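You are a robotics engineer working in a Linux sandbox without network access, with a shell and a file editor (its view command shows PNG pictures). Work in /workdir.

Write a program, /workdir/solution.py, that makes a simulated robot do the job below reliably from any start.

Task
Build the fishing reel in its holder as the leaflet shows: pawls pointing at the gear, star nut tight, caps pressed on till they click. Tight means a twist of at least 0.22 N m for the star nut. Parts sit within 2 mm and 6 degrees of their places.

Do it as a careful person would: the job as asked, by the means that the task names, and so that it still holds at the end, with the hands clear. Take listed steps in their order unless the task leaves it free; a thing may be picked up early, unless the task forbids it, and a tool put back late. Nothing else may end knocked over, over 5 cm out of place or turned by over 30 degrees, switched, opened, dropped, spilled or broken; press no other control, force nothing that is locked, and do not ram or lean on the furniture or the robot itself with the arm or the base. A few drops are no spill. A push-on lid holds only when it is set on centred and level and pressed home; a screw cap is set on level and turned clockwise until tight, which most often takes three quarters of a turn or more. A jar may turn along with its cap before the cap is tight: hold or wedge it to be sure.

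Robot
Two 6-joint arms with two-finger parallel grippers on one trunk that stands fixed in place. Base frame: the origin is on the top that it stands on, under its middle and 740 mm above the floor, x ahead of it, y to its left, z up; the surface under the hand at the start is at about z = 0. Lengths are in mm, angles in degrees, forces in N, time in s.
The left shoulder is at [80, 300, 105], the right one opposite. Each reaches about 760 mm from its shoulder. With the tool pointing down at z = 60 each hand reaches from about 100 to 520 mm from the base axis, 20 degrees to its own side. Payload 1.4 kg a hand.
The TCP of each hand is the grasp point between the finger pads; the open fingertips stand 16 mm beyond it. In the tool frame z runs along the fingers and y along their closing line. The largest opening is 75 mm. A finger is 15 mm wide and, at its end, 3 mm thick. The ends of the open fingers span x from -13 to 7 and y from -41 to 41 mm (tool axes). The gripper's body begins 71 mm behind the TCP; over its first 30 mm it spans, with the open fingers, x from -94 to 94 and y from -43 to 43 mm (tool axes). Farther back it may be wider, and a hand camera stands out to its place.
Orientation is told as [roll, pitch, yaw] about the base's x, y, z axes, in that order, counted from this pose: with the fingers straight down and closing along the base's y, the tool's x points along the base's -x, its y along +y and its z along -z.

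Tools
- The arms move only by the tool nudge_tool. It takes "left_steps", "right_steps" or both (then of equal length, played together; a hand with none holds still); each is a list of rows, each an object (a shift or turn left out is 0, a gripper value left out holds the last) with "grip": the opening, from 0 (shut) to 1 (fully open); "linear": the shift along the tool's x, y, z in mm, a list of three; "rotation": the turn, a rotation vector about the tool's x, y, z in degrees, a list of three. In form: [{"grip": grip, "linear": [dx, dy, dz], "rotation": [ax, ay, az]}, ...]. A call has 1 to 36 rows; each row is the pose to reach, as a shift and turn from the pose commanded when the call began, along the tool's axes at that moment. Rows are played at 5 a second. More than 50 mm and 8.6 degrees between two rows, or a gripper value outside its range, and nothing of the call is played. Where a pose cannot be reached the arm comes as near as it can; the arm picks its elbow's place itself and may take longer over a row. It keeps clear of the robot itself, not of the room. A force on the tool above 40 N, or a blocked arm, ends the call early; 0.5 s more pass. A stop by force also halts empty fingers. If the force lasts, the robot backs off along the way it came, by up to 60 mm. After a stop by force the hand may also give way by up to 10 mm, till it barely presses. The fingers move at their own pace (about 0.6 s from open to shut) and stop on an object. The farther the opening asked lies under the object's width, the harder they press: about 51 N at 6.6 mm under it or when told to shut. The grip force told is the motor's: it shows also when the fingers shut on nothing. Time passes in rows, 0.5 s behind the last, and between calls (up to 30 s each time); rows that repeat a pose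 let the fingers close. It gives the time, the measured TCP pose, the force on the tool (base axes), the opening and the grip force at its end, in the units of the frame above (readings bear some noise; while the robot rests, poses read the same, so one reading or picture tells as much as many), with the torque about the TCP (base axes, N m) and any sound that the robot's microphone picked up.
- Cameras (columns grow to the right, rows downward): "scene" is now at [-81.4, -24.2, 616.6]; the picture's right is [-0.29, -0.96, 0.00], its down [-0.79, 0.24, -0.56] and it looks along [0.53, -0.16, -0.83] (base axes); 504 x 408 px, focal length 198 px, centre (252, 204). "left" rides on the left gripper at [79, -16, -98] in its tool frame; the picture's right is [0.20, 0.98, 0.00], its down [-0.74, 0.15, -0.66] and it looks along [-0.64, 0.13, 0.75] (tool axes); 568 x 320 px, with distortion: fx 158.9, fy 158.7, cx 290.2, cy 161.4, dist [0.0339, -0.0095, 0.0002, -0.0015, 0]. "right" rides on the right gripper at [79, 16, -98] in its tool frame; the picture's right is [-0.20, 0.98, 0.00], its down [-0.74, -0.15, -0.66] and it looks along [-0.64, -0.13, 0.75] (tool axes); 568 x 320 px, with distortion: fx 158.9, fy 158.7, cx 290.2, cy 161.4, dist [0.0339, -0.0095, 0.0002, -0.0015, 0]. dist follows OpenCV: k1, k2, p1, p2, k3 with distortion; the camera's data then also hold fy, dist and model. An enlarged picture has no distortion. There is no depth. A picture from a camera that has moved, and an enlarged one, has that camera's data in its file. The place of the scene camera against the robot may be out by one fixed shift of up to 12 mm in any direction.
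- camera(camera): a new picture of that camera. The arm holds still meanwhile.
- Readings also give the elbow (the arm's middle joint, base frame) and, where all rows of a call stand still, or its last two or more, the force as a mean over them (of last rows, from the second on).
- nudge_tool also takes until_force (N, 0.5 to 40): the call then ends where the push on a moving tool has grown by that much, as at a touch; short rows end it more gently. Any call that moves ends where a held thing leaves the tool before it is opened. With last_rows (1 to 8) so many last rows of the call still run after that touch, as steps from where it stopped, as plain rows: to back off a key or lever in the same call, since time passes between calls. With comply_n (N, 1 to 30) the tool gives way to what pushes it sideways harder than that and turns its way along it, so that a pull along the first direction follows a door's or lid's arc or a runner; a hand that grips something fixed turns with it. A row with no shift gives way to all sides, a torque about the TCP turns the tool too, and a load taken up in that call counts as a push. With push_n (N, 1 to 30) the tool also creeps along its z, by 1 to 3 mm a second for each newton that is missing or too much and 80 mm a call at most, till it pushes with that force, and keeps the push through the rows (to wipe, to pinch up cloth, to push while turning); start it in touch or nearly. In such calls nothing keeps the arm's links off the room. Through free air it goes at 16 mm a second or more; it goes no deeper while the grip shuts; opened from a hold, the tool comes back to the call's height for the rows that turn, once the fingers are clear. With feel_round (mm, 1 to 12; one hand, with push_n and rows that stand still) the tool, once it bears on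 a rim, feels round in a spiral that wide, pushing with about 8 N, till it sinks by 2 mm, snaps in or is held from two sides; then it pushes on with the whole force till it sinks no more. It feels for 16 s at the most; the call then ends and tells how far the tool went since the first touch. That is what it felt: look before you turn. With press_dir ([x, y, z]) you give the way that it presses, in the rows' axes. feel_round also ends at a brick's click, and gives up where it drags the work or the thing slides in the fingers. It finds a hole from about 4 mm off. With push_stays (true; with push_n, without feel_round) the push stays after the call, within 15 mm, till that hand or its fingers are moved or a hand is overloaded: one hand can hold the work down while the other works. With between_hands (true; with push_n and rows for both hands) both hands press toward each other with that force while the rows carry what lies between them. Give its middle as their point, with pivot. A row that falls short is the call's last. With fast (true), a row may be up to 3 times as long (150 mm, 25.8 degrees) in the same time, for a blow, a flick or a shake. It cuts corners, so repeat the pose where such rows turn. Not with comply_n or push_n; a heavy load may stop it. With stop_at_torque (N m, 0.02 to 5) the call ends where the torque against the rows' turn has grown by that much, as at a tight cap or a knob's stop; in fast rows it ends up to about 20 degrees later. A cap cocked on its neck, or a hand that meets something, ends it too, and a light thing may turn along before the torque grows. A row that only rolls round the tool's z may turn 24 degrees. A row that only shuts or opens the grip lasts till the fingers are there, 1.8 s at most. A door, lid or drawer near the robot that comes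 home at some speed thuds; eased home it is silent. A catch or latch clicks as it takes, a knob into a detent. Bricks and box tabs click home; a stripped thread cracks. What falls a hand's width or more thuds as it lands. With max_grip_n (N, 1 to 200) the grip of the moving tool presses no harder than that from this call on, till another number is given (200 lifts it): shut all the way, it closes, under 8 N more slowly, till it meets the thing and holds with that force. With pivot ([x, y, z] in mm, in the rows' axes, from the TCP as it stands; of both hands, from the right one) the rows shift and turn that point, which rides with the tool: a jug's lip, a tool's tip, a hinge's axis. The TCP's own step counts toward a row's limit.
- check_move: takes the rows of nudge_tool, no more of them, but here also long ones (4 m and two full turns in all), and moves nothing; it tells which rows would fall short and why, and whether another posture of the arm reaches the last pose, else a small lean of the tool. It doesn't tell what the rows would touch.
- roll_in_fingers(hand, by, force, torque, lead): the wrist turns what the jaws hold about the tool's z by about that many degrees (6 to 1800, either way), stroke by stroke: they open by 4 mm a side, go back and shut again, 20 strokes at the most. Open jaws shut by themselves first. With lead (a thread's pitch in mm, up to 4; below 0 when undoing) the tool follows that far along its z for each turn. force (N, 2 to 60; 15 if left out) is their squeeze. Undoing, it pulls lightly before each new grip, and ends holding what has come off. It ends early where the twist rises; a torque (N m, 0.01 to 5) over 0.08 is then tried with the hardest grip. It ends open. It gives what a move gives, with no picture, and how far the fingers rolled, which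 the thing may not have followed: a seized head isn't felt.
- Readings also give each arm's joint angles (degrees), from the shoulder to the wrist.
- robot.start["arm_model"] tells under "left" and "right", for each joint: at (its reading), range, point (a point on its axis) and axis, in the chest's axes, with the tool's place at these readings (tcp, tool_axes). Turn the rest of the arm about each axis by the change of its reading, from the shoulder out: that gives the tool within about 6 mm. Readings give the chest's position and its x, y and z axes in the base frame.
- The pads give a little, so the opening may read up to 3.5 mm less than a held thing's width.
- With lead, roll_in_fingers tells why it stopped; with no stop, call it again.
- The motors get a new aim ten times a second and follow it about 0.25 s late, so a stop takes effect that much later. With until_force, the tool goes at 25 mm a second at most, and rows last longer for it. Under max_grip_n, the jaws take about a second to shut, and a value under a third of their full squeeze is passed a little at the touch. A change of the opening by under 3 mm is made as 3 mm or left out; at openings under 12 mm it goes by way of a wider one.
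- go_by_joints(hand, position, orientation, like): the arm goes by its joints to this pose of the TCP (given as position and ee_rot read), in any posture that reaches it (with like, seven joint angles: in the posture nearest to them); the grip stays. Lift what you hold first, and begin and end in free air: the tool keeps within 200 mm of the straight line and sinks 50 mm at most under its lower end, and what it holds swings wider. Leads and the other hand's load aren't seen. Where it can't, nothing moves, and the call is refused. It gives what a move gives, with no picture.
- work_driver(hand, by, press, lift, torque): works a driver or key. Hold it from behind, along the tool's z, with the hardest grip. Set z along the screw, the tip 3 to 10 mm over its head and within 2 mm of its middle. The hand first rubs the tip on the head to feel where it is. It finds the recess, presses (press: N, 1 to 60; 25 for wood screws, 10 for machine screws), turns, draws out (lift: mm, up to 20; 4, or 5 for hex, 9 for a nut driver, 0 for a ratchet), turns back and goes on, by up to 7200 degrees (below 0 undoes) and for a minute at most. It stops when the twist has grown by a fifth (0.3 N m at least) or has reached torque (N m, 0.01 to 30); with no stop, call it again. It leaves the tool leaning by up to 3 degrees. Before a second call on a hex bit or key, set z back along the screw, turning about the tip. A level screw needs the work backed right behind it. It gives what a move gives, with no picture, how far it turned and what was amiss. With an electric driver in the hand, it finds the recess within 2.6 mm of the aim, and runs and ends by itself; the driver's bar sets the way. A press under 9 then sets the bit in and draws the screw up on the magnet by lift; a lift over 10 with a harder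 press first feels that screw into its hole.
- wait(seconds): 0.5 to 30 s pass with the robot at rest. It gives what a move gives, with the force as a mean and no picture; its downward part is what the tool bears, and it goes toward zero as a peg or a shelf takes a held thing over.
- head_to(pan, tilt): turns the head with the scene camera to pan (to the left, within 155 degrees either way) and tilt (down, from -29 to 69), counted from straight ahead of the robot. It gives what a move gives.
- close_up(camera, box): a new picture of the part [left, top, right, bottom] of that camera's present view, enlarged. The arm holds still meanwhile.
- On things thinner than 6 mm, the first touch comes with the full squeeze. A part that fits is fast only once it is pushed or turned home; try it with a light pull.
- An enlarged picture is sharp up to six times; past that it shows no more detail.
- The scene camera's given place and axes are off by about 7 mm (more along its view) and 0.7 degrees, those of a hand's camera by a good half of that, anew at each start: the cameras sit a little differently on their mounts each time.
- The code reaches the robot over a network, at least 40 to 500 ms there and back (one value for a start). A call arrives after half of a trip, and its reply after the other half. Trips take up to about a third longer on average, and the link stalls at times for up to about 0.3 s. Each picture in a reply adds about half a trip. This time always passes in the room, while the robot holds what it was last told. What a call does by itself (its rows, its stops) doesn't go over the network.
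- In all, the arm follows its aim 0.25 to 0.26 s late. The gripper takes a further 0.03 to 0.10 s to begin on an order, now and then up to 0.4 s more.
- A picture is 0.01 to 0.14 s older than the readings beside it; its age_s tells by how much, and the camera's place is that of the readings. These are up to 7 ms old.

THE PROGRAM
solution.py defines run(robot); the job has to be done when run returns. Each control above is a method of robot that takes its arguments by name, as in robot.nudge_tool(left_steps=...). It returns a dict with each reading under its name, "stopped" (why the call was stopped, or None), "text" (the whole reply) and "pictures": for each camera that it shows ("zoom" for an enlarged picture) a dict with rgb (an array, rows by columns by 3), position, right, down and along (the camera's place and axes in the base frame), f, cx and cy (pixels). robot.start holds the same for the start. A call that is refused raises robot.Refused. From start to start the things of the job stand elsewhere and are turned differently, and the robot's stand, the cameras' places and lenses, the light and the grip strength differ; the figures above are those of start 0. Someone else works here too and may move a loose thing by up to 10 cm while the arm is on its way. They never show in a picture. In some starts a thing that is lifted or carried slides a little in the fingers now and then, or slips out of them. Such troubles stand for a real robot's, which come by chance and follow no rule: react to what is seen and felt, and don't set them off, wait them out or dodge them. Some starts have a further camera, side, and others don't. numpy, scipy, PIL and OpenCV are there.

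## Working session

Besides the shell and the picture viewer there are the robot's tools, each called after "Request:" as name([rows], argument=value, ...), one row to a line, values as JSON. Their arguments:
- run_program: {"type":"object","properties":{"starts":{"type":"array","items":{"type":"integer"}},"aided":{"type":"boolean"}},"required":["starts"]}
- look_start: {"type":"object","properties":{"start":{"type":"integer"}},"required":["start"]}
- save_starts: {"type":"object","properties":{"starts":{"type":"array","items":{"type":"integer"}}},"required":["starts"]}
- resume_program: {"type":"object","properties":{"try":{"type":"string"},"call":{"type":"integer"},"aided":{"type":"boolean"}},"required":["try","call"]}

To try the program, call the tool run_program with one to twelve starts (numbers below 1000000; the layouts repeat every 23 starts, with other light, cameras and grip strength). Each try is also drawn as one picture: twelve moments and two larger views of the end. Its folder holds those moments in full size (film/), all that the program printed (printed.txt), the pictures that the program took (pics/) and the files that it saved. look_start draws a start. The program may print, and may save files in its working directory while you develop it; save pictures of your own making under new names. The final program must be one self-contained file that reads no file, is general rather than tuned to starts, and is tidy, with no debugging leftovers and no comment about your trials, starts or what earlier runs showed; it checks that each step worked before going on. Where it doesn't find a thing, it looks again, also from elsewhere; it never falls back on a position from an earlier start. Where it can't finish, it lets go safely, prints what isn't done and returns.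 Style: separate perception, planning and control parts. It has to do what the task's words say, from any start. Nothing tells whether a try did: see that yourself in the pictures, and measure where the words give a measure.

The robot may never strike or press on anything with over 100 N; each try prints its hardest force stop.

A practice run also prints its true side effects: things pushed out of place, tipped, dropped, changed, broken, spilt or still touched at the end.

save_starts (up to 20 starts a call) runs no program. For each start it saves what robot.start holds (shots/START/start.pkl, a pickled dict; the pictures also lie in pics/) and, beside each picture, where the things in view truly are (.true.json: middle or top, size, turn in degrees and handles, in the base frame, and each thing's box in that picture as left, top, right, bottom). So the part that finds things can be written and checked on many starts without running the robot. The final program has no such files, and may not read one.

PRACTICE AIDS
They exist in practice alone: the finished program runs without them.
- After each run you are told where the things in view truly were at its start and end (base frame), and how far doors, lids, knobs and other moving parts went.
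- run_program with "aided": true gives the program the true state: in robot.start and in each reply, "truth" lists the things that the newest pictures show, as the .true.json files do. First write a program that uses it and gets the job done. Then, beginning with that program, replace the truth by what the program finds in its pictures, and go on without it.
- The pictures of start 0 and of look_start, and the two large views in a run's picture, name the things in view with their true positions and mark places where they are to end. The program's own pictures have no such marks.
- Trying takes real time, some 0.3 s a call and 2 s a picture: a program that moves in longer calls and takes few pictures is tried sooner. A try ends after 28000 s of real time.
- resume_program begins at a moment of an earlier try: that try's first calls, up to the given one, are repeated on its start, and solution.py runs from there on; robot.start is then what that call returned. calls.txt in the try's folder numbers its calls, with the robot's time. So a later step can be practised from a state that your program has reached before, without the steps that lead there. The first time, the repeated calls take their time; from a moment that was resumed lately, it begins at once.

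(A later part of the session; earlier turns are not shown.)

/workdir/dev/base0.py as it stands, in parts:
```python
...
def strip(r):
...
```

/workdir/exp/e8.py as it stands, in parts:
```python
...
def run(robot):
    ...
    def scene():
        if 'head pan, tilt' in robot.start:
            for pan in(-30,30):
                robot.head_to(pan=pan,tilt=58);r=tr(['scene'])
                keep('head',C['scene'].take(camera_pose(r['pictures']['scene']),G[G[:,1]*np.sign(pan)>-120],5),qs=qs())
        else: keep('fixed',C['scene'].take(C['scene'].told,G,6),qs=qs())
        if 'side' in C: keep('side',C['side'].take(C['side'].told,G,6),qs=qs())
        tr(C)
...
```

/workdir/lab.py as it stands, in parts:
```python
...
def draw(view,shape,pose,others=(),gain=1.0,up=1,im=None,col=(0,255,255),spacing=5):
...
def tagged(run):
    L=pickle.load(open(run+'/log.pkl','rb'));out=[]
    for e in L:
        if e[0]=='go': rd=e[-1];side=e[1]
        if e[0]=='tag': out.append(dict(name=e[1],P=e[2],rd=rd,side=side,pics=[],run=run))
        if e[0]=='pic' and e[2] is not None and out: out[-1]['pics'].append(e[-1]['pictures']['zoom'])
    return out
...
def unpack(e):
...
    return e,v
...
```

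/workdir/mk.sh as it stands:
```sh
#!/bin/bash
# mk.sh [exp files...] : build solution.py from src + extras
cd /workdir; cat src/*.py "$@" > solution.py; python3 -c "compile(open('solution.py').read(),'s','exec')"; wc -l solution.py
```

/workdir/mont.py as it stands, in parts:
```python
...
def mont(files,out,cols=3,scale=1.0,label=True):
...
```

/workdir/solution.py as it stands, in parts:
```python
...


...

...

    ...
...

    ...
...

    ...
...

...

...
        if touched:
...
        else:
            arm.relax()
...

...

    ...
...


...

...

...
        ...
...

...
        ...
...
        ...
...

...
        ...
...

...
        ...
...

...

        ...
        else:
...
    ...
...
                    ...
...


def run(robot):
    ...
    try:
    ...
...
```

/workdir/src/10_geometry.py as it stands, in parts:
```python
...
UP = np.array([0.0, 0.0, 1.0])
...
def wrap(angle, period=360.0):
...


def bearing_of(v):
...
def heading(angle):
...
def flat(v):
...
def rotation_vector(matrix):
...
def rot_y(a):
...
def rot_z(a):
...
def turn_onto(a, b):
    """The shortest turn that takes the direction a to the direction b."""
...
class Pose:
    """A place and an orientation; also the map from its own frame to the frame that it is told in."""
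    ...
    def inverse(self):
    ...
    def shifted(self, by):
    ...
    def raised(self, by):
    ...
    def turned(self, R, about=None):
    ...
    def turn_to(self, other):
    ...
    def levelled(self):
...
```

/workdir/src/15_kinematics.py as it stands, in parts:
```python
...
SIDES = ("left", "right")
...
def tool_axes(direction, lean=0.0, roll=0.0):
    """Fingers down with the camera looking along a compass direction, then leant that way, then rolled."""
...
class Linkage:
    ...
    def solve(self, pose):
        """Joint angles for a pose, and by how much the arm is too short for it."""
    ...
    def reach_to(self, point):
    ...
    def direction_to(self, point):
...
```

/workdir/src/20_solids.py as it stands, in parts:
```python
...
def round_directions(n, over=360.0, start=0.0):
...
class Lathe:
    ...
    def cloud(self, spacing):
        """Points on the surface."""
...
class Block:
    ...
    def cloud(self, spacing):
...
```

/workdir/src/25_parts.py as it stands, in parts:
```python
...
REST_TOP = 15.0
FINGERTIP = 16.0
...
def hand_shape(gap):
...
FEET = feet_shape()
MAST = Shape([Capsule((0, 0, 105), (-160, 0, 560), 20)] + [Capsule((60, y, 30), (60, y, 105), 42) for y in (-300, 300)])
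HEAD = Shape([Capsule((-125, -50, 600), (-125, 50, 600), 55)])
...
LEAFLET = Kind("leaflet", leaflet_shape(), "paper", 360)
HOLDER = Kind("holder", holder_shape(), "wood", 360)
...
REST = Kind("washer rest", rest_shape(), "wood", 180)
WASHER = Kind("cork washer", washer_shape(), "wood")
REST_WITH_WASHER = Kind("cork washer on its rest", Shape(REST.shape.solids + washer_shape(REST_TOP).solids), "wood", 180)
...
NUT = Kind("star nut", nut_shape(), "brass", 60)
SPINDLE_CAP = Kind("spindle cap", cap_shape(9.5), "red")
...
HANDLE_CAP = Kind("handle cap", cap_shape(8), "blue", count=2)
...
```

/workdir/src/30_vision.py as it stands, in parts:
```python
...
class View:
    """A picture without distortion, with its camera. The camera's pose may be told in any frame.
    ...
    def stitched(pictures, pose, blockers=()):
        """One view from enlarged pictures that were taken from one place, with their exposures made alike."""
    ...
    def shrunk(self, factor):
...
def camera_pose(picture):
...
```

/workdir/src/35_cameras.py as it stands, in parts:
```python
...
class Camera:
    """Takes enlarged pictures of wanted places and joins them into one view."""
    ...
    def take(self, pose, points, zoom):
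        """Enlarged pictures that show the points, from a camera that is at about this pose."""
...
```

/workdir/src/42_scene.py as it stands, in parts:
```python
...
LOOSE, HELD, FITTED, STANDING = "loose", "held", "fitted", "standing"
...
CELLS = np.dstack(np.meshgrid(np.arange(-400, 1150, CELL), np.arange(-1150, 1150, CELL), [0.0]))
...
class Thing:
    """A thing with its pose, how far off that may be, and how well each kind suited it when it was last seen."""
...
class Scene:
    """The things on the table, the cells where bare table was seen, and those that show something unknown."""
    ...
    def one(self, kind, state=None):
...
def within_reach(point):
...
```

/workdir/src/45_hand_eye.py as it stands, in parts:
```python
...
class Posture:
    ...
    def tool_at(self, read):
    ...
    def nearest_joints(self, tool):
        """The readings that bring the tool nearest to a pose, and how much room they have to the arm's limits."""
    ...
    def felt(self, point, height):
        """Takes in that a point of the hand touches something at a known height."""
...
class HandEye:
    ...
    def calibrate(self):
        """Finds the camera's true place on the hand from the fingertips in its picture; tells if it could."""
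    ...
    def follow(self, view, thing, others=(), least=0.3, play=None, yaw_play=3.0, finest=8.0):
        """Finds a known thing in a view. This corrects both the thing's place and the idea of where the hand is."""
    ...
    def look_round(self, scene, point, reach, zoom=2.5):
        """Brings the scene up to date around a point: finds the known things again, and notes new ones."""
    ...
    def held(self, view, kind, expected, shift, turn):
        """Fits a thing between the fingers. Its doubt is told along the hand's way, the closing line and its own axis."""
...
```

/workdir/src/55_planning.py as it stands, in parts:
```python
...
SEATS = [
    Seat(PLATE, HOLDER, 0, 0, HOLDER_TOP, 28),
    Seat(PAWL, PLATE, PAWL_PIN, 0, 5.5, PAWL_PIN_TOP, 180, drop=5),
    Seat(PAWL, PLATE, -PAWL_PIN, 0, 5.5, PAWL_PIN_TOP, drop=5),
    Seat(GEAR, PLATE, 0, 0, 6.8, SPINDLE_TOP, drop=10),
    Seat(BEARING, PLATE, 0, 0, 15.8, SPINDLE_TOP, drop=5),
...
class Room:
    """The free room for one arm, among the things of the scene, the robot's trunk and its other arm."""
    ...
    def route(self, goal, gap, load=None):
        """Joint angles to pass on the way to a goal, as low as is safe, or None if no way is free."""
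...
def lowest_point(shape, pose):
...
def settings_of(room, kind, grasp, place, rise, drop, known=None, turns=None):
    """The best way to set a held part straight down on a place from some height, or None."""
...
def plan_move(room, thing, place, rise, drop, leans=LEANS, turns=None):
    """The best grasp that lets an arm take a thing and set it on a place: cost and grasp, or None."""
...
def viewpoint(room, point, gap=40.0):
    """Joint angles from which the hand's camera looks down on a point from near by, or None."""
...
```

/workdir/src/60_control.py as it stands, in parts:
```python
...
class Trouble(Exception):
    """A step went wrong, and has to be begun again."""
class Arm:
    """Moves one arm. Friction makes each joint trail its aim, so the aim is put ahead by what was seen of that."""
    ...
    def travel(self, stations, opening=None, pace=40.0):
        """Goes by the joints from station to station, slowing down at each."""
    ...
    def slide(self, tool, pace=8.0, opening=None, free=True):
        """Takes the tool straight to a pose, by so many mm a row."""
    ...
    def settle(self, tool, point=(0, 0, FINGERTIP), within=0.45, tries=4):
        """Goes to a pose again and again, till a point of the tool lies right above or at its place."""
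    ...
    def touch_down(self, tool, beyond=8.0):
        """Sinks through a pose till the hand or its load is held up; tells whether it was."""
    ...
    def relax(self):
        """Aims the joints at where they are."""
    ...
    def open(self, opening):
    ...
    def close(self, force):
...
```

```bash
cd /workdir; ls src; rm -f .gitignore; cat > snap.sh <<'EOF'
#!/bin/bash
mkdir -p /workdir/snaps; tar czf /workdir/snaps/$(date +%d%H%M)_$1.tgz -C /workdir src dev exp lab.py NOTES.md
EOF
chmod +x snap.sh; ./snap.sh plan
cat > src/70_job.py <<'EOF'

# ======================================================================================================
# Control: the steps of the job
# ======================================================================================================

PARKED = (100, 220, 205, 26)


class Stuck(Exception):
    """The job can't go on."""


class Bench:
    """The robot at the table: looking, travelling, taking things up and setting them down."""

    def __init__(self, robot):
        self.robot = robot
        self.scene = Scene()
        self.arms = [Arm(robot, side) for side in SIDES]
        self.overhead = Camera(robot, "scene")
        self.has_head = "head pan, tilt" in robot.start

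    def other(self, arm):
        return self.arms[1 - self.arms.index(arm)]

    def room(self, arm):
        return Room(self.scene, arm.posture, self.other(arm).posture)

    def station(self, arm, direction, reach, height, lean):
        direction *= arm.linkage.sign
        return arm.linkage.solve(Pose(flat(arm.linkage.base) + reach * heading(direction) + height * UP,
                                      tool_axes(direction, lean)))[0]

    def go(self, arm, joints, opening=None):
        """Takes an arm to joint readings by a free way."""
        other = self.other(arm)
        if arm.load is None and other.load is None and not self.is_parked(other):
            self.park(other)
        load = (arm.load.kind.shape, arm.grasp.part) if arm.load else None
        path = self.room(arm).route(joints, max(arm.gap, opening or 0), load)
        if path is None:
            raise Trouble("no free way for the arm")
        arm.travel(path, opening, 30.0 if load else 42.0)

    def is_parked(self, arm):
        return np.abs(arm.posture.read - self.station(arm, *PARKED)).max() < 6

    def park(self, arm):
        path = self.room(arm).route(self.station(arm, *PARKED), arm.gap)
        if path is None:
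            raise Trouble("no free way for the arm")
        arm.travel(path)

    def start(self):
        """Looks over the table with the arms as they stand and with the arms drawn aside."""
        calibrated = [arm.eye.calibrate() for arm in self.arms]
        self.survey()
        for arm, done in zip(self.arms, calibrated):
            lifted = Pose(flat(arm.tool.p) + max(arm.tool.p[2], 180) * UP, rot_y(-20) @ arm.tool.R)
            arm.travel([arm.posture.nearest_joints(lifted)[0], self.station(arm, 0, 200, 205, 26)])
            arm.aim_known = False
            done = done or arm.eye.calibrate()
            arm.travel([self.station(arm, *PARKED)])
            if not (done or arm.eye.calibrate()):
                raise Stuck("the fingertips don't show in the hand's camera")
        self.survey()

    def survey(self):
        cells = CELLS[::3, ::3].reshape(-1, 3)
        cells = cells[[within_reach(cell) and cell[0] > 0.6 * abs(cell[1]) - 400 for cell in cells]]
        blockers = [(MAST, Pose())] + [blocker for arm in self.arms for blocker in arm.posture.blockers()]
        for pan in (-30, 30) if self.has_head else (0,):
            if self.has_head:
                self.robot.head_to(pan=pan, tilt=57)
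                pose = camera_pose(self.robot.camera(camera="scene")["pictures"]["scene"])
                pictures = self.overhead.take(pose, cells[cells[:, 1] * np.sign(pan) > -200], 4.5)
            else:
                pictures = self.overhead.take(self.overhead.told, cells, 6.0)
            head = [] if self.has_head else [(HEAD, Pose())]
            self.scene.survey(View.stitched(pictures, camera_pose(pictures[0]), blockers + head))

    def inspect(self, arm, point, reach=70.0):
        """Goes to look at a place from near by; returns the things that were seen there."""
        joints = viewpoint(self.room(arm), point)
        if joints is None:
            raise Trouble("no place to look from")
        self.go(arm, joints, 50.0)
        return arm.eye.look_round(self.scene, flat(point), reach)

    def sight(self, arm, thing, zoom=4.0, **options):
        """Finds a known thing again from where the hand is."""
        view = arm.eye.view(thing.middle + min(thing.kind.shape.radius + 6, 60) * round_directions(8), zoom)
        others = [other.placed for other in self.scene.near(thing.pose.p, 100, [thing]) if other.kind is not LEAFLET]
        others += [(arm.load.kind.shape, arm.load.pose)] if arm.load else []
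        return view and arm.eye.follow(view, thing, others, **options)

    def pick(self, arm, thing, grasp):
        """Takes a thing up and finds how it sits in the fingers."""
        hold, shape = grasp.hold, thing.kind.shape
        zoom = 4.5 if shape.radius < 30 else 2.5
        above = min(shape.height - hold.height, 30.0) + 10
        self.go(arm, arm.posture.nearest_joints((thing.pose @ grasp.part.inverse()).raised(above))[0], grasp.opening)
        for height in (above, 0.4 * above):
            if not self.sight(arm, thing, zoom, play=3.0):
                raise Trouble(f"the {thing.kind.name} isn't where it was")
            arm.settle((thing.pose @ grasp.part.inverse()).raised(above), within=1.5, tries=2)
            arm.slide((thing.pose @ grasp.part.inverse()).raised(max(0.4 * height - 2, 4)))
        target = thing.pose @ grasp.part.inverse()
        touched = hold.floor is not None and arm.touch_down(target.raised(hold.floor - hold.height))
        if touched:
            arm.posture.felt(lowest_point(hand_shape(round(arm.gap)), arm.tool), thing.pose.p[2] + hold.floor)
        if not touched or hold.height > hold.floor:
            arm.settle(target, within=1.0, tries=2)
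        else:
            arm.relax()
        arm.close(hold.force)
        if not -4.5 < arm.gap - hold.width < 2.5:
            arm.open(grasp.opening)
            arm.slide(arm.tool.raised(above))
            raise Trouble(f"the fingers missed the {thing.kind.name}")
        part = arm.tool.inverse() @ thing.pose
        part = part.turned(turn_onto(part.axis, part.axis * [1, 0, 1]), part((0, 0, hold.height + 4)))
        grasp.part = part.shifted([0, -part((0, 0, hold.height + 4))[1], 0])
        arm.load, arm.grasp, thing.state = thing, grasp, HELD
        arm.slide(arm.tool.raised(12))
        self.check_load(arm, (1.5, 0.4, 0.4 if touched else 0.9), (0.7, 0.7, 5))

    def check_load(self, arm, shift=(0.3, 0.15, 0.15), turn=(0.3, 0.3, 1.0), view=None):
        """Looks how the load sits in the fingers now."""
        kind, grasp = arm.load.kind, arm.grasp
        if arm.gap < grasp.hold.width - 5:
            self.forget_load(arm)
            raise Trouble(f"the {kind.name} slipped out of the fingers")
        view = view or self.grip_view(arm)
        fit = arm.eye.held(view, kind, grasp.part, shift, turn)
        grasp.part = fit.pose
        arm.load.pose = arm.tool @ fit.pose

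    def grip_view(self, arm):
        shape = arm.load.kind.shape
        return arm.eye.view(arm.tool([(0, 0, FINGERTIP)]), 4.0 if shape.radius < 30 else 2.0)

    def forget_load(self, arm):
        self.scene.things.remove(arm.load)
        arm.load = arm.grasp = None

    def let_go(self, arm, state, clear_of):
        """Opens the fingers and draws the hand straight up till its fingertips are above some height."""
        thing, opening = arm.load, arm.grasp.hold.width + 7
        thing.pose, thing.state = thing.pose.levelled(), state
        arm.load = None
        arm.open(opening)
        arm.slide(arm.tool.raised(max(clear_of + 6 - arm.tool((0, 0, FINGERTIP))[2], 5)), 12.0)
        arm.grasp = None


class Builder(Bench):
    """Fits the parts one after the other."""

    def seat_pose(self, seat):
        return self.scene.one(seat.base).pose @ seat.pose

    def choose(self, seat):
        """The loose thing to use for a seat."""
        loose = [thing for thing in self.scene.things if thing.state == LOOSE
                 and thing.merits.get(REST_WITH_WASHER if seat.kind is WASHER and thing.kind is not WASHER else seat.kind, 0) > 0.25]
        return max(loose, key=lambda thing: thing.merits.get(seat.kind, thing.merit), default=None)

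    def fetch(self, seat):
        """Gets a part for a seat into a hand that can fit it."""
        thing = self.choose(seat)
        if thing is None:
            raise Stuck(f"no {seat.kind.name} found")
        arm = min(self.arms, key=lambda arm: arm.linkage.reach_to(thing.pose.p) + arm.linkage.reach_to(self.seat_pose(seat).p))
        seen = self.inspect(arm, thing.middle, 70.0 + thing.kind.shape.radius / 2)
        seen = [other for other in seen if other.kind in (seat.kind, REST_WITH_WASHER if seat.kind is WASHER else None)]
        if not seen:
            raise Trouble(f"the {seat.kind.name} isn't where it was")
        thing = seen[0]
        if thing.kind is REST_WITH_WASHER:
            self.scene.things.remove(thing)
            self.scene.things += [Thing(REST, thing.pose, unsure=2.0), Thing(WASHER, thing.pose.raised(REST_TOP), unsure=2.0)]
            thing = self.scene.things[-1]
        plan = plan_move(self.room(arm), thing, self.seat_pose(seat), seat.rise, seat.drop)
        if plan is None:
            raise Stuck(f"the {seat.kind.name} can't be brought to its place")
        self.pick(arm, thing, plan[1])
        return arm

    def sight_seat(self, arm, seat):
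        """Looks at the load, the holder and the thing that carries the seat."""
        holder, base = self.scene.one(HOLDER), self.scene.one(seat.base)
        near = self.grip_view(arm)
        self.check_load(arm, view=near)
        wide = arm.eye.view([holder.middle], 1.8)
        in_hand = [(arm.load.kind.shape, arm.grasp.part)]
        wide.blockers += in_hand
        near.blockers += in_hand
        fitted = [thing for thing in self.scene.things if thing.state == FITTED]
        found = arm.eye.follow(wide, holder, [thing.placed for thing in fitted], 0.25, holder.unsure / 2, 0.5)
        holder.unsure = 0.4
        if base is not holder:
            others = [thing.placed for thing in fitted if thing is not base]
            found = arm.eye.follow(wide, base, others, 0.2, 0.7, 2.0) or found
            found = arm.eye.follow(near, base, others, 0.2, 0.7, 1.0) or found
        if not found:
            raise Trouble(f"the {base.kind.name} doesn't show")

    def insert(self, arm, seat):
        """Brings the load over its seat, lines it up by sight and lowers it."""
        kind = arm.load.kind
        way = bearing_of(-arm.grasp.part.inverse().R[:, 0])
        setting = settings_of(self.room(arm), kind, arm.grasp, self.seat_pose(seat), seat.rise, seat.drop)
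        if setting is None:
            raise Stuck(f"the {kind.name} can't be brought to its place")

        def tool(height):
            return (self.seat_pose(seat) @ Pose(R=rot_z(setting.turn))).raised(height) @ arm.grasp.part.inverse()

        self.go(arm, arm.posture.nearest_joints(tool(seat.rise + 14))[0])
        for attempt in range(4):
            for height in (7, 2.5) if attempt == 0 else (2.5,):
                self.sight_seat(arm, seat)
                arm.slide(tool(seat.rise + height))
            self.sight_seat(arm, seat)
            arm.settle(tool(seat.rise + 2), arm.grasp.part.p)
            depth = max(seat.rise - 7, setting.short - 1)
            arm.slide(tool(depth), 3.0, free=False)
            if kind is NUT or self.height_over(arm, seat) < seat.rise - 3.5:
                break
            arm.slide(tool(seat.rise + 4), free=False)
        else:
            raise Stuck(f"the {kind.name} won't go on")
        if kind is NUT:
            return self.screw_on(arm, seat)
        if setting.short:
            arm.slide(tool(setting.short), 7.0, free=False)
        else:
            arm.slide(tool(0), 7.0, free=False)
            arm.touch_down(tool(0))
            arm.relax()
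        if kind in (SPINDLE_CAP, HANDLE_CAP):
            self.press(arm, seat)
        thing = arm.load
        self.let_go(arm, FITTED, self.seat_pose(seat).p[2] + max(seat.rise, kind.shape.height))
        thing.pose, thing.unsure = self.seat_pose(seat) @ Pose(R=rot_z(setting.turn)), 1.0

    def height_over(self, arm, seat):
        return arm.load.pose.p[2] - self.seat_pose(seat).p[2]

    def screw_on(self, arm, seat):
        raise Stuck("nut")

    def press(self, arm, seat):
        pass

    def fit(self, seat):
        for _ in range(4):
            try:
                return self.insert(self.fetch(seat), seat)
            except Trouble as trouble:
                print("again:", trouble)
                if any(arm.load for arm in self.arms):
                    raise Stuck(str(trouble))
        raise Stuck(f"the {seat.kind.name} isn't fitted")


def run(robot):
    builder = Builder(robot)
    try:
        builder.start()
        for seat in SEATS:
            builder.fit(seat)
    except Stuck as stuck:
        print("not done:", stuck)
EOF
cat > dev/trace.py <<'EOF'
# ---- dev tracing ----
import pickle,time,os,traceback
np.set_printoptions(precision=1,suppress=True,linewidth=200)
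_T=open('trace.txt','w');_N=[0];_B=[None];_RT=[0]
def T(*a): _T.write(f'{_RT[0]:6.1f} '+' '.join(f'{x:.2f}' if isinstance(x,float) else str(x) for x in a)+'\n');_T.flush()
def _pack(v): return dict(png=cv2.imencode('.jpg',v.rgb[:,:,::-1],[1,96,cv2.IMWRITE_JPEG_SAMPLING_FACTOR,cv2.IMWRITE_JPEG_SAMPLING_FACTOR_444])[1],filled=cv2.imencode('.png',v.filled.astype('u1'))[1],f=v.f,centre=v.centre,pose=(v.pose.p,v.pose.R))
def _shot(tag,view,items,**kw):
    _N[0]+=1;os.makedirs('dbg',exist_ok=True)
    e=_pack(view);e.update(tag=tag,t=_RT[0],items=[(k.name,p.p,p.R) for k,p in items],**kw);pickle.dump(e,open(f'dbg/{_N[0]:04d}.pkl','wb'));return f'#{_N[0]}'
def _things(sc): return [(t.kind.name,t.pose.p,t.pose.R,t.state,t.merit) for t in sc.things]
def _wrap(cls,name):
    def deco(f):
        old=getattr(cls,name);setattr(cls,name,lambda *a,**k:f(old,*a,**k));return f
    return deco
@_wrap(Posture,'note')
def _(old,s,r): _RT[0]=r['t'];old(s,r)
@_wrap(Arm,'note')
def _(old,s,r):
    old(s,r);x=r['text']
    for l in x.split('\n'):
        if not(l.startswith(('left_','right_','chest','head ','t:')) or not l.strip()): T('  TEXT',l[:260])
    if r['stopped']: T('  STOPPED',r['stopped'])
@_wrap(HandEye,'follow')
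def _(old,s,view,thing,others=(),*a,**k):
    t0=s.posture.tool;p0=thing.pose;L=[];g=globals();lo=g['locate']
    g['locate']=lambda *a,**k:(L.append(lo(*a,**k)),L[-1])[1]
    try: f=old(s,view,thing,others,*a,**k)
    finally: g['locate']=lo
    t1=s.posture.tool
    n=_shot('follow',view,[(thing.kind,t0.inverse()@L[0].pose)],gap=s.posture.gap,tool=(t1.p,t1.R),read=s.posture.read,side=s.posture.linkage.side,things=_things(_B[0].scene))
    T('  follow',n,thing.kind.name,'ok' if f else 'FAIL',L[0].score,int(L[0].count),'tool',t1.p-t0.p,rotation_vector(t1.R@t0.R.T),'thing',(thing.pose.p-p0.p)[:2],round(wrap(thing.pose.yaw-p0.yaw),1));return f
@_wrap(HandEye,'held')
def _(old,s,view,kind,exp,*a):
    f=old(s,view,kind,exp,*a);n=_shot('held',view,[(kind,f.pose)],gap=s.posture.gap)
    T('  held',n,kind.name,f.score,'gap',s.posture.gap,'d',f.pose.p-exp.p,rotation_vector(f.pose.R@exp.R.T));return f
@_wrap(HandEye,'calibrate')
def _(old,s): r=old(s);T('calib',r,s.mount.p);return r
@_wrap(HandEye,'look_round')
def _(old,s,sc,*a,**k):
    V=[];ov=s.view;s.view=lambda *a:(V.append(ov(*a)),V[-1])[1]
    try: r=old(s,sc,*a,**k)
    finally: del s.view
    t=s.posture.tool;n=V[0] and _shot('round',V[0],[(x.kind,t.inverse()@x.pose) for x in r],gap=s.posture.gap,tool=(t.p,t.R))
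    T(' round',n,[f'{x.kind.name} {x.merit:.2f} {x.pose.p[:2]}' for x in r],'err',s.posture.errors);return r
@_wrap(Scene,'survey')
def _(old,s,v):
    t=time.process_time();old(s,v);n=_shot('survey',v,[],qs={a.side:a.posture.read for a in _B[0].arms});T('survey',n,time.process_time()-t,len(s.things))
@_wrap(Bench,'survey')
def _(old,s): old(s);T('scene',[f'{x.kind.name[:9]} {x.merit:.2f} {x.pose.p[:2].astype(int)}' for x in s.scene.things])
@_wrap(Bench,'__init__')
def _(old,s,r): _B[0]=s;old(s,r)
@_wrap(Bench,'pick')
def _(old,s,arm,t,g): T('PICK',arm.side,t.kind.name,t.pose.p,'r',int(arm.linkage.reach_to(t.pose.p)),'way',int(wrap(g.way+t.pose.yaw-arm.linkage.direction_to(t.pose.p))),'lean',g.lean,'spare',g.spare);return old(s,arm,t,g)
@_wrap(Arm,'slide')
def _(old,s,tool,*a,**k):
    d=tool.p-s.tool.p;r=old(s,tool,*a,**k);P=(0,0,16)
    T('   slide',d,'miss',s.tool(P)-tool(P),round(s.tool.turn_to(tool),1),'F',np.array(s.reply[s.side+'_force']),*(['load z',s.load.pose.p[2]] if s.load else []));return r
@_wrap(Arm,'travel')
def _(old,s,st,*a,**k): T(' travel',s.side,[s.posture.tool_at(q).p.astype(int).tolist() for q in st]);return old(s,st,*a,**k)
@_wrap(Posture,'felt')
def _(old,s,p,h): T('  felt',p[2]-h);old(s,p,h)
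@_wrap(Arm,'close')
def _(old,s,f): old(s,f);T('  closed',s.gap,s.reply[s.side+'_finger_force'])
@_wrap(Builder,'fit')
def _(old,s,seat):
    pickle.dump(_state(s),open(f'state{SEATS.index(seat)}.pkl','wb'))
    T('==== FIT',SEATS.index(seat),seat.kind.name,'call',s.robot.n,'cpu',int(time.process_time()));return old(s,seat)
def _state(s):
    return dict(things=[(t.kind.name,t.pose.p,t.pose.R,t.state,{k.name:v for k,v in t.merits.items()},t.unsure) for t in s.scene.things],maps=(s.scene.bare,s.scene.foreign),n=s.robot.n,
      arms=[(a.aim,a.trail,a.posture.errors,a.posture.covariance,a.eye.mount.p,a.eye.mount.R,a.posture.read,a.gap) for a in s.arms])
class _Robot:
    def __init__(s,r): s._r=r;s.n=0;s.start=r.start;s.Refused=r.Refused
    def __getattr__(s,k):
        f=getattr(s._r,k)
        def g(**kw): s.n+=1;return f(**kw)
        return g
_print=print
def print(*a): T('PRINT',*a);_print(f'{_RT[0]:.0f}',*a)
_run=run
def run(robot):
    try: _run(_Robot(robot))
    except Exception: print(traceback.format_exc()[-900:])
    T('END cpu',time.process_time())
EOF
cat >> lab.py <<'EOF'
def allkinds(): return {k.name:k for k in globals().values() if isinstance(k,Kind)}
def dbg(run,n):
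    e=pickle.load(open(glob.glob(f'/workdir/runs/{run}*/dbg/{n:04d}.pkl')[0],'rb'));v=unpack(e)
    if 'gap' in e: v.blockers=[(hand_shape(round(e['gap'],1)),Pose())]
    return e,v
def show(run,ns,cols=3,out='/workdir/v/a.png',w=568,gain=1.3):
    ims=[];K=allkinds()
    for n in ns:
        e,v=dbg(run,n);k=min(w/v.size[0],w*.8/v.size[1])
        if k<1: v=v.shrunk(k)
        up=k if k>1 else 1
        im=draw(v,FEET,Pose((0,0,-1e5)),gain=gain,up=up)
        for nm,p,R in e['items']: draw(v,K[nm].shape,Pose(p,R),im=im,up=up,spacing=7/up)
        cv2.putText(im,f"{n} {e['tag']} "+','.join(i[0][:8] for i in e['items']),(3,12),0,.45,(0,255,255));ims.append(im)
    mont(ims,out,cols)
EOF
cat > show.py <<'EOF'
from lab import *
a=sys.argv;show(a[1],[int(x) for x in a[4:]],int(a[2]),w=int(a[3]))
EOF
./mk.sh dev/trace.py; python3 -c "
from lab import *
for k in allkinds().values(): print(k.name,len(k.shape.cloud),end='; ')
print([np.round(c[0]) for c in FEET.solids[0].cloud(6.0)][::4])"
```

```text
00_head.py
10_geometry.py
15_kinematics.py
20_solids.py
25_parts.py
30_vision.py
35_cameras.py
40_finding.py
42_scene.py
45_hand_eye.py
55_planning.py
60_control.py
2214 solution.py
leaflet 4520; holder 1340; back plate 2115; pawl 382; gear 724; bearing 384; spool 4435; washer rest 1838; cork washer 402; cork washer on its rest 2282; pressure plate 608; sleeve 461; star nut 1322; spindle cap 293; handle 700; handle cap 236; line guard 1362; [array([50.,  3.,  6.]), array([50.,  3., 29.]), array([44.,  3., 46.]), array([35.,  3., 58.]), array([31.,  3., 76.]), array([31.,  3., 99.]), array([ 15.,   3., 105.])]
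```

```bash
cd /workdir && ls && wc -l src/*.py dev/*.py && cat src/00_head.py src/10_geometry.py src/15_kinematics.py
```

```text
dev
dimfit.py
exp
lab.py
mk.sh
mont.py
pics
pm.py
rect.py
runs
sfm.py
shots
show.py
snap.sh
snaps
solution.py
src
start0
survey.py
t1.py
t10.py
t11.py
t12.py
t13.py
t2.py
t20.py
t21.py
t22.py
t23.py
t24.py
t25.py
t26.py
t27.py
t28.py
t3.py
t4.py
t5.py
t6.py
t7.py
t8.py
t9.py
v
    15 src/00_head.py
   122 src/10_geometry.py
    84 src/15_kinematics.py
   268 src/20_solids.py
   180 src/25_parts.py
   251 src/30_vision.py
    43 src/35_cameras.py
   207 src/40_finding.py
   123 src/42_scene.py
   159 src/45_hand_eye.py
   255 src/55_planning.py
   149 src/60_control.py
   275 src/70_job.py
    37 dev/base0.py
    68 dev/kin0.py
    37 dev/old_parts.py
    83 dev/trace.py
    33 dev/x0.py
  2389 total
"""Builds the fishing reel in its holder, in the order that the leaflet shows.

Parts of this file: geometry, the shapes of the things, perception, planning, control, and the job.
Lengths are in mm and angles in degrees.
"""
import copy
import functools
import itertools
import math

import cv2
import numpy as np
from scipy import ndimage
from scipy.spatial import cKDTree


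# ======================================================================================================
# Geometry
# ======================================================================================================

UP = np.array([0.0, 0.0, 1.0])
TOOL_DOWN = np.diag([-1.0, 1.0, -1.0])


def norm(v):
    return float(np.linalg.norm(v))


def unit(v):
    v = np.asarray(v, float)
    return v / np.maximum(np.linalg.norm(v, axis=-1, keepdims=True), 1e-12)


def wrap(angle, period=360.0):
    return (angle + period / 2) % period - period / 2


def bearing_of(v):
    return math.degrees(math.atan2(v[1], v[0]))


def heading(angle):
    return np.array([math.cos(math.radians(angle)), math.sin(math.radians(angle)), 0.0])


def flat(v):
    return np.array([v[0], v[1], 0.0])


def rotation(vector):
    return cv2.Rodrigues(np.radians(np.asarray(vector, float)))[0]


def rotation_vector(matrix):
    axis = np.array([matrix[2, 1] - matrix[1, 2], matrix[0, 2] - matrix[2, 0], matrix[1, 0] - matrix[0, 1]]) / 2
    sine, cosine = norm(axis), (np.trace(matrix) - 1) / 2
    if sine < 1e-4 and cosine < 0:
        return np.degrees(cv2.Rodrigues(matrix)[0].ravel())
    return unit(axis) * math.degrees(math.atan2(sine, cosine))


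def rot_x(a):
    c, s = math.cos(math.radians(a)), math.sin(math.radians(a))
    return np.array([[1, 0, 0], [0, c, -s], [0, s, c]])


def rot_y(a):
    c, s = math.cos(math.radians(a)), math.sin(math.radians(a))
    return np.array([[c, 0, s], [0, 1, 0], [-s, 0, c]])


def rot_z(a):
    c, s = math.cos(math.radians(a)), math.sin(math.radians(a))
    return np.array([[c, -s, 0], [s, c, 0], [0, 0, 1]])


def angle_between(a, b):
    return math.degrees(math.atan2(norm(np.cross(a, b)), float(np.dot(a, b))))


def turn_onto(a, b):
    """The shortest turn that takes the direction a to the direction b."""
    return rotation(unit(np.cross(a, b)) * angle_between(a, b))


class Pose:
    """A place and an orientation; also the map from its own frame to the frame that it is told in."""

    def __init__(self, p=(0, 0, 0), R=None):
        self.p = np.array(p, float)
        self.R = np.eye(3) if R is None else np.array(R, float)

    @staticmethod
    def upright(x, y, z=0.0, yaw=0.0):
        return Pose((x, y, z), rot_z(yaw))

    def __matmul__(self, other):
        return Pose(self.p + self.R @ other.p, self.R @ other.R)

    def __call__(self, points):
        return np.asarray(points, float) @ self.R.T + self.p

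    def inverse(self):
        return Pose(-self.R.T @ self.p, self.R.T)

    def shifted(self, by):
        return Pose(self.p + by, self.R)

    def raised(self, by):
        return Pose(self.p + by * UP, self.R)

    def turned(self, R, about=None):
        about = self.p if about is None else about
        return Pose(about + R @ (self.p - about), R @ self.R)

    def toward(self, other, share):
        turn = rotation_vector(other.R @ self.R.T)
        return Pose(self.p + share * (other.p - self.p), rotation(share * turn) @ self.R)

    def turn_to(self, other):
        return norm(rotation_vector(other.R @ self.R.T))

    @property
    def axis(self):
        return self.R[:, 2]

    @property
    def tilt(self):
        return angle_between(self.axis, UP)

    @property
    def yaw(self):
        return bearing_of(turn_onto(self.axis, UP) @ self.R[:, 0])

    def levelled(self):
        return Pose(self.p, rot_z(self.yaw))


# ======================================================================================================
# Geometry: the arm's kinematics
# ======================================================================================================

SIDES = ("left", "right")
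SHOULDER_OUT, UPPER_ARM, FOREARM, FOREARM_BEND, WRIST_LINK = 20.0, 264.0, 252.24, 13.76, 74.0
WRIST_TO_TCP = np.array([44.0, 0.0, 166.4])
LOWEST_JOINTS = np.array([-148.0, -88.0, 2.0, -88.0, -88.0, -118.0])
HIGHEST_JOINTS = np.array([148.0, 118.0, 175.0, 88.0, 88.0, 118.0])


def tool_axes(direction, lean=0.0, roll=0.0):
    """Fingers down with the camera looking along a compass direction, then leant that way, then rolled."""
    return rot_z(direction) @ rot_y(-lean) @ rot_z(roll) @ TOOL_DOWN


class Linkage:
    """One arm. Its joints: turn, shoulder, elbow, wrist pitch, wrist swing, wrist roll."""

    def __init__(self, side):
        self.side = side
        self.sign = 1 if side == "left" else -1
        self.base = np.array([60.0, 300.0 * self.sign, 105.0])

    def chain(self, q):
        """The shoulder, elbow, pitch and wrist points, and the tool's pose."""
        turn = rot_z(q[0])
        shoulder = self.base + SHOULDER_OUT * turn[:, 0]
        elbow = shoulder + UPPER_ARM * turn @ rot_y(q[1])[:, 2]
        pitch = elbow + FOREARM * turn @ rot_y(q[1] + q[2] - FOREARM_BEND)[:, 2]
        link = turn @ rot_y(q[1] + q[2] + q[3])
        wrist = pitch + WRIST_LINK * link[:, 2]
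        axes = link @ rot_x(-q[4]) @ rot_z(q[5])
        return shoulder, elbow, pitch, wrist, Pose(wrist + axes @ WRIST_TO_TCP, axes)

    def links(self, q):
        """The arm from the shoulder to the back of the hand, as rods."""
        shoulder, elbow, pitch, wrist, tool = self.chain(q)
        bend = elbow + 60 * rot_z(q[0]) @ rot_y(q[1] + q[2] - 90)[:, 2]
        return [Capsule(shoulder, elbow, 44), Capsule(elbow, bend, 50), Capsule(bend, pitch, 38),
                Capsule(pitch, wrist, 44), Capsule(wrist, wrist + 40 * tool.axis, 46)]

    def tool(self, q):
        return self.chain(q)[4]

    def solve(self, pose):
        """Joint angles for a pose, and by how much the arm is too short for it."""
        wrist = pose.p - pose.R @ WRIST_TO_TCP - self.base
        turn = bearing_of(wrist)
        axes = rot_z(-turn) @ pose.R
        swing = math.degrees(math.asin(np.clip(axes[1, 2], -1, 1)))
        slope = math.degrees(math.atan2(axes[0, 2], axes[2, 2])) % 360
        link = rot_y(slope)
        roll = bearing_of(rot_x(swing) @ link.T @ axes[:, 0])
        out = math.hypot(wrist[0], wrist[1]) - SHOULDER_OUT - WRIST_LINK * link[0, 2]
        up = wrist[2] - WRIST_LINK * link[2, 2]
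        span = math.hypot(out, up)
        bend = math.acos(np.clip((span ** 2 - UPPER_ARM ** 2 - FOREARM ** 2) / (2 * UPPER_ARM * FOREARM), -1, 1))
        shoulder = math.degrees(math.atan2(out, up)
                                - math.atan2(FOREARM * math.sin(bend), UPPER_ARM + FOREARM * math.cos(bend)))
        elbow = math.degrees(bend) + FOREARM_BEND
        return np.array([turn, shoulder, elbow, slope - shoulder - elbow, swing, roll]), span - UPPER_ARM - FOREARM

    def jacobian(self, q):
        """The tool's shift (m) and turn (rad) for a radian of each joint."""
        shoulder, elbow, pitch, wrist, tool = self.chain(q)
        across = heading(q[0] + 90)
        swing = -rot_z(q[0]) @ rot_y(q[1] + q[2] + q[3])[:, 0]
        axes = np.array([UP, across, across, across, swing, tool.axis])
        points = np.array([self.base, shoulder, elbow, pitch, wrist, wrist])
        return np.vstack([np.cross(axes, tool.p - points).T / 1000, axes.T])

    def twist(self, q, point):
        """The shift (mm) of a point on the tool, and the tool's turn, for a degree of each joint."""
        jacobian = self.jacobian(q)
        shifts = 1000 * jacobian[:3] + np.cross(jacobian[3:].T, point - self.tool(q).p).T
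        return np.vstack([np.radians(shifts), jacobian[3:]])

    def reach_to(self, point):
        return norm(flat(point - self.base))

    def direction_to(self, point):
        return bearing_of(point - self.base)
```

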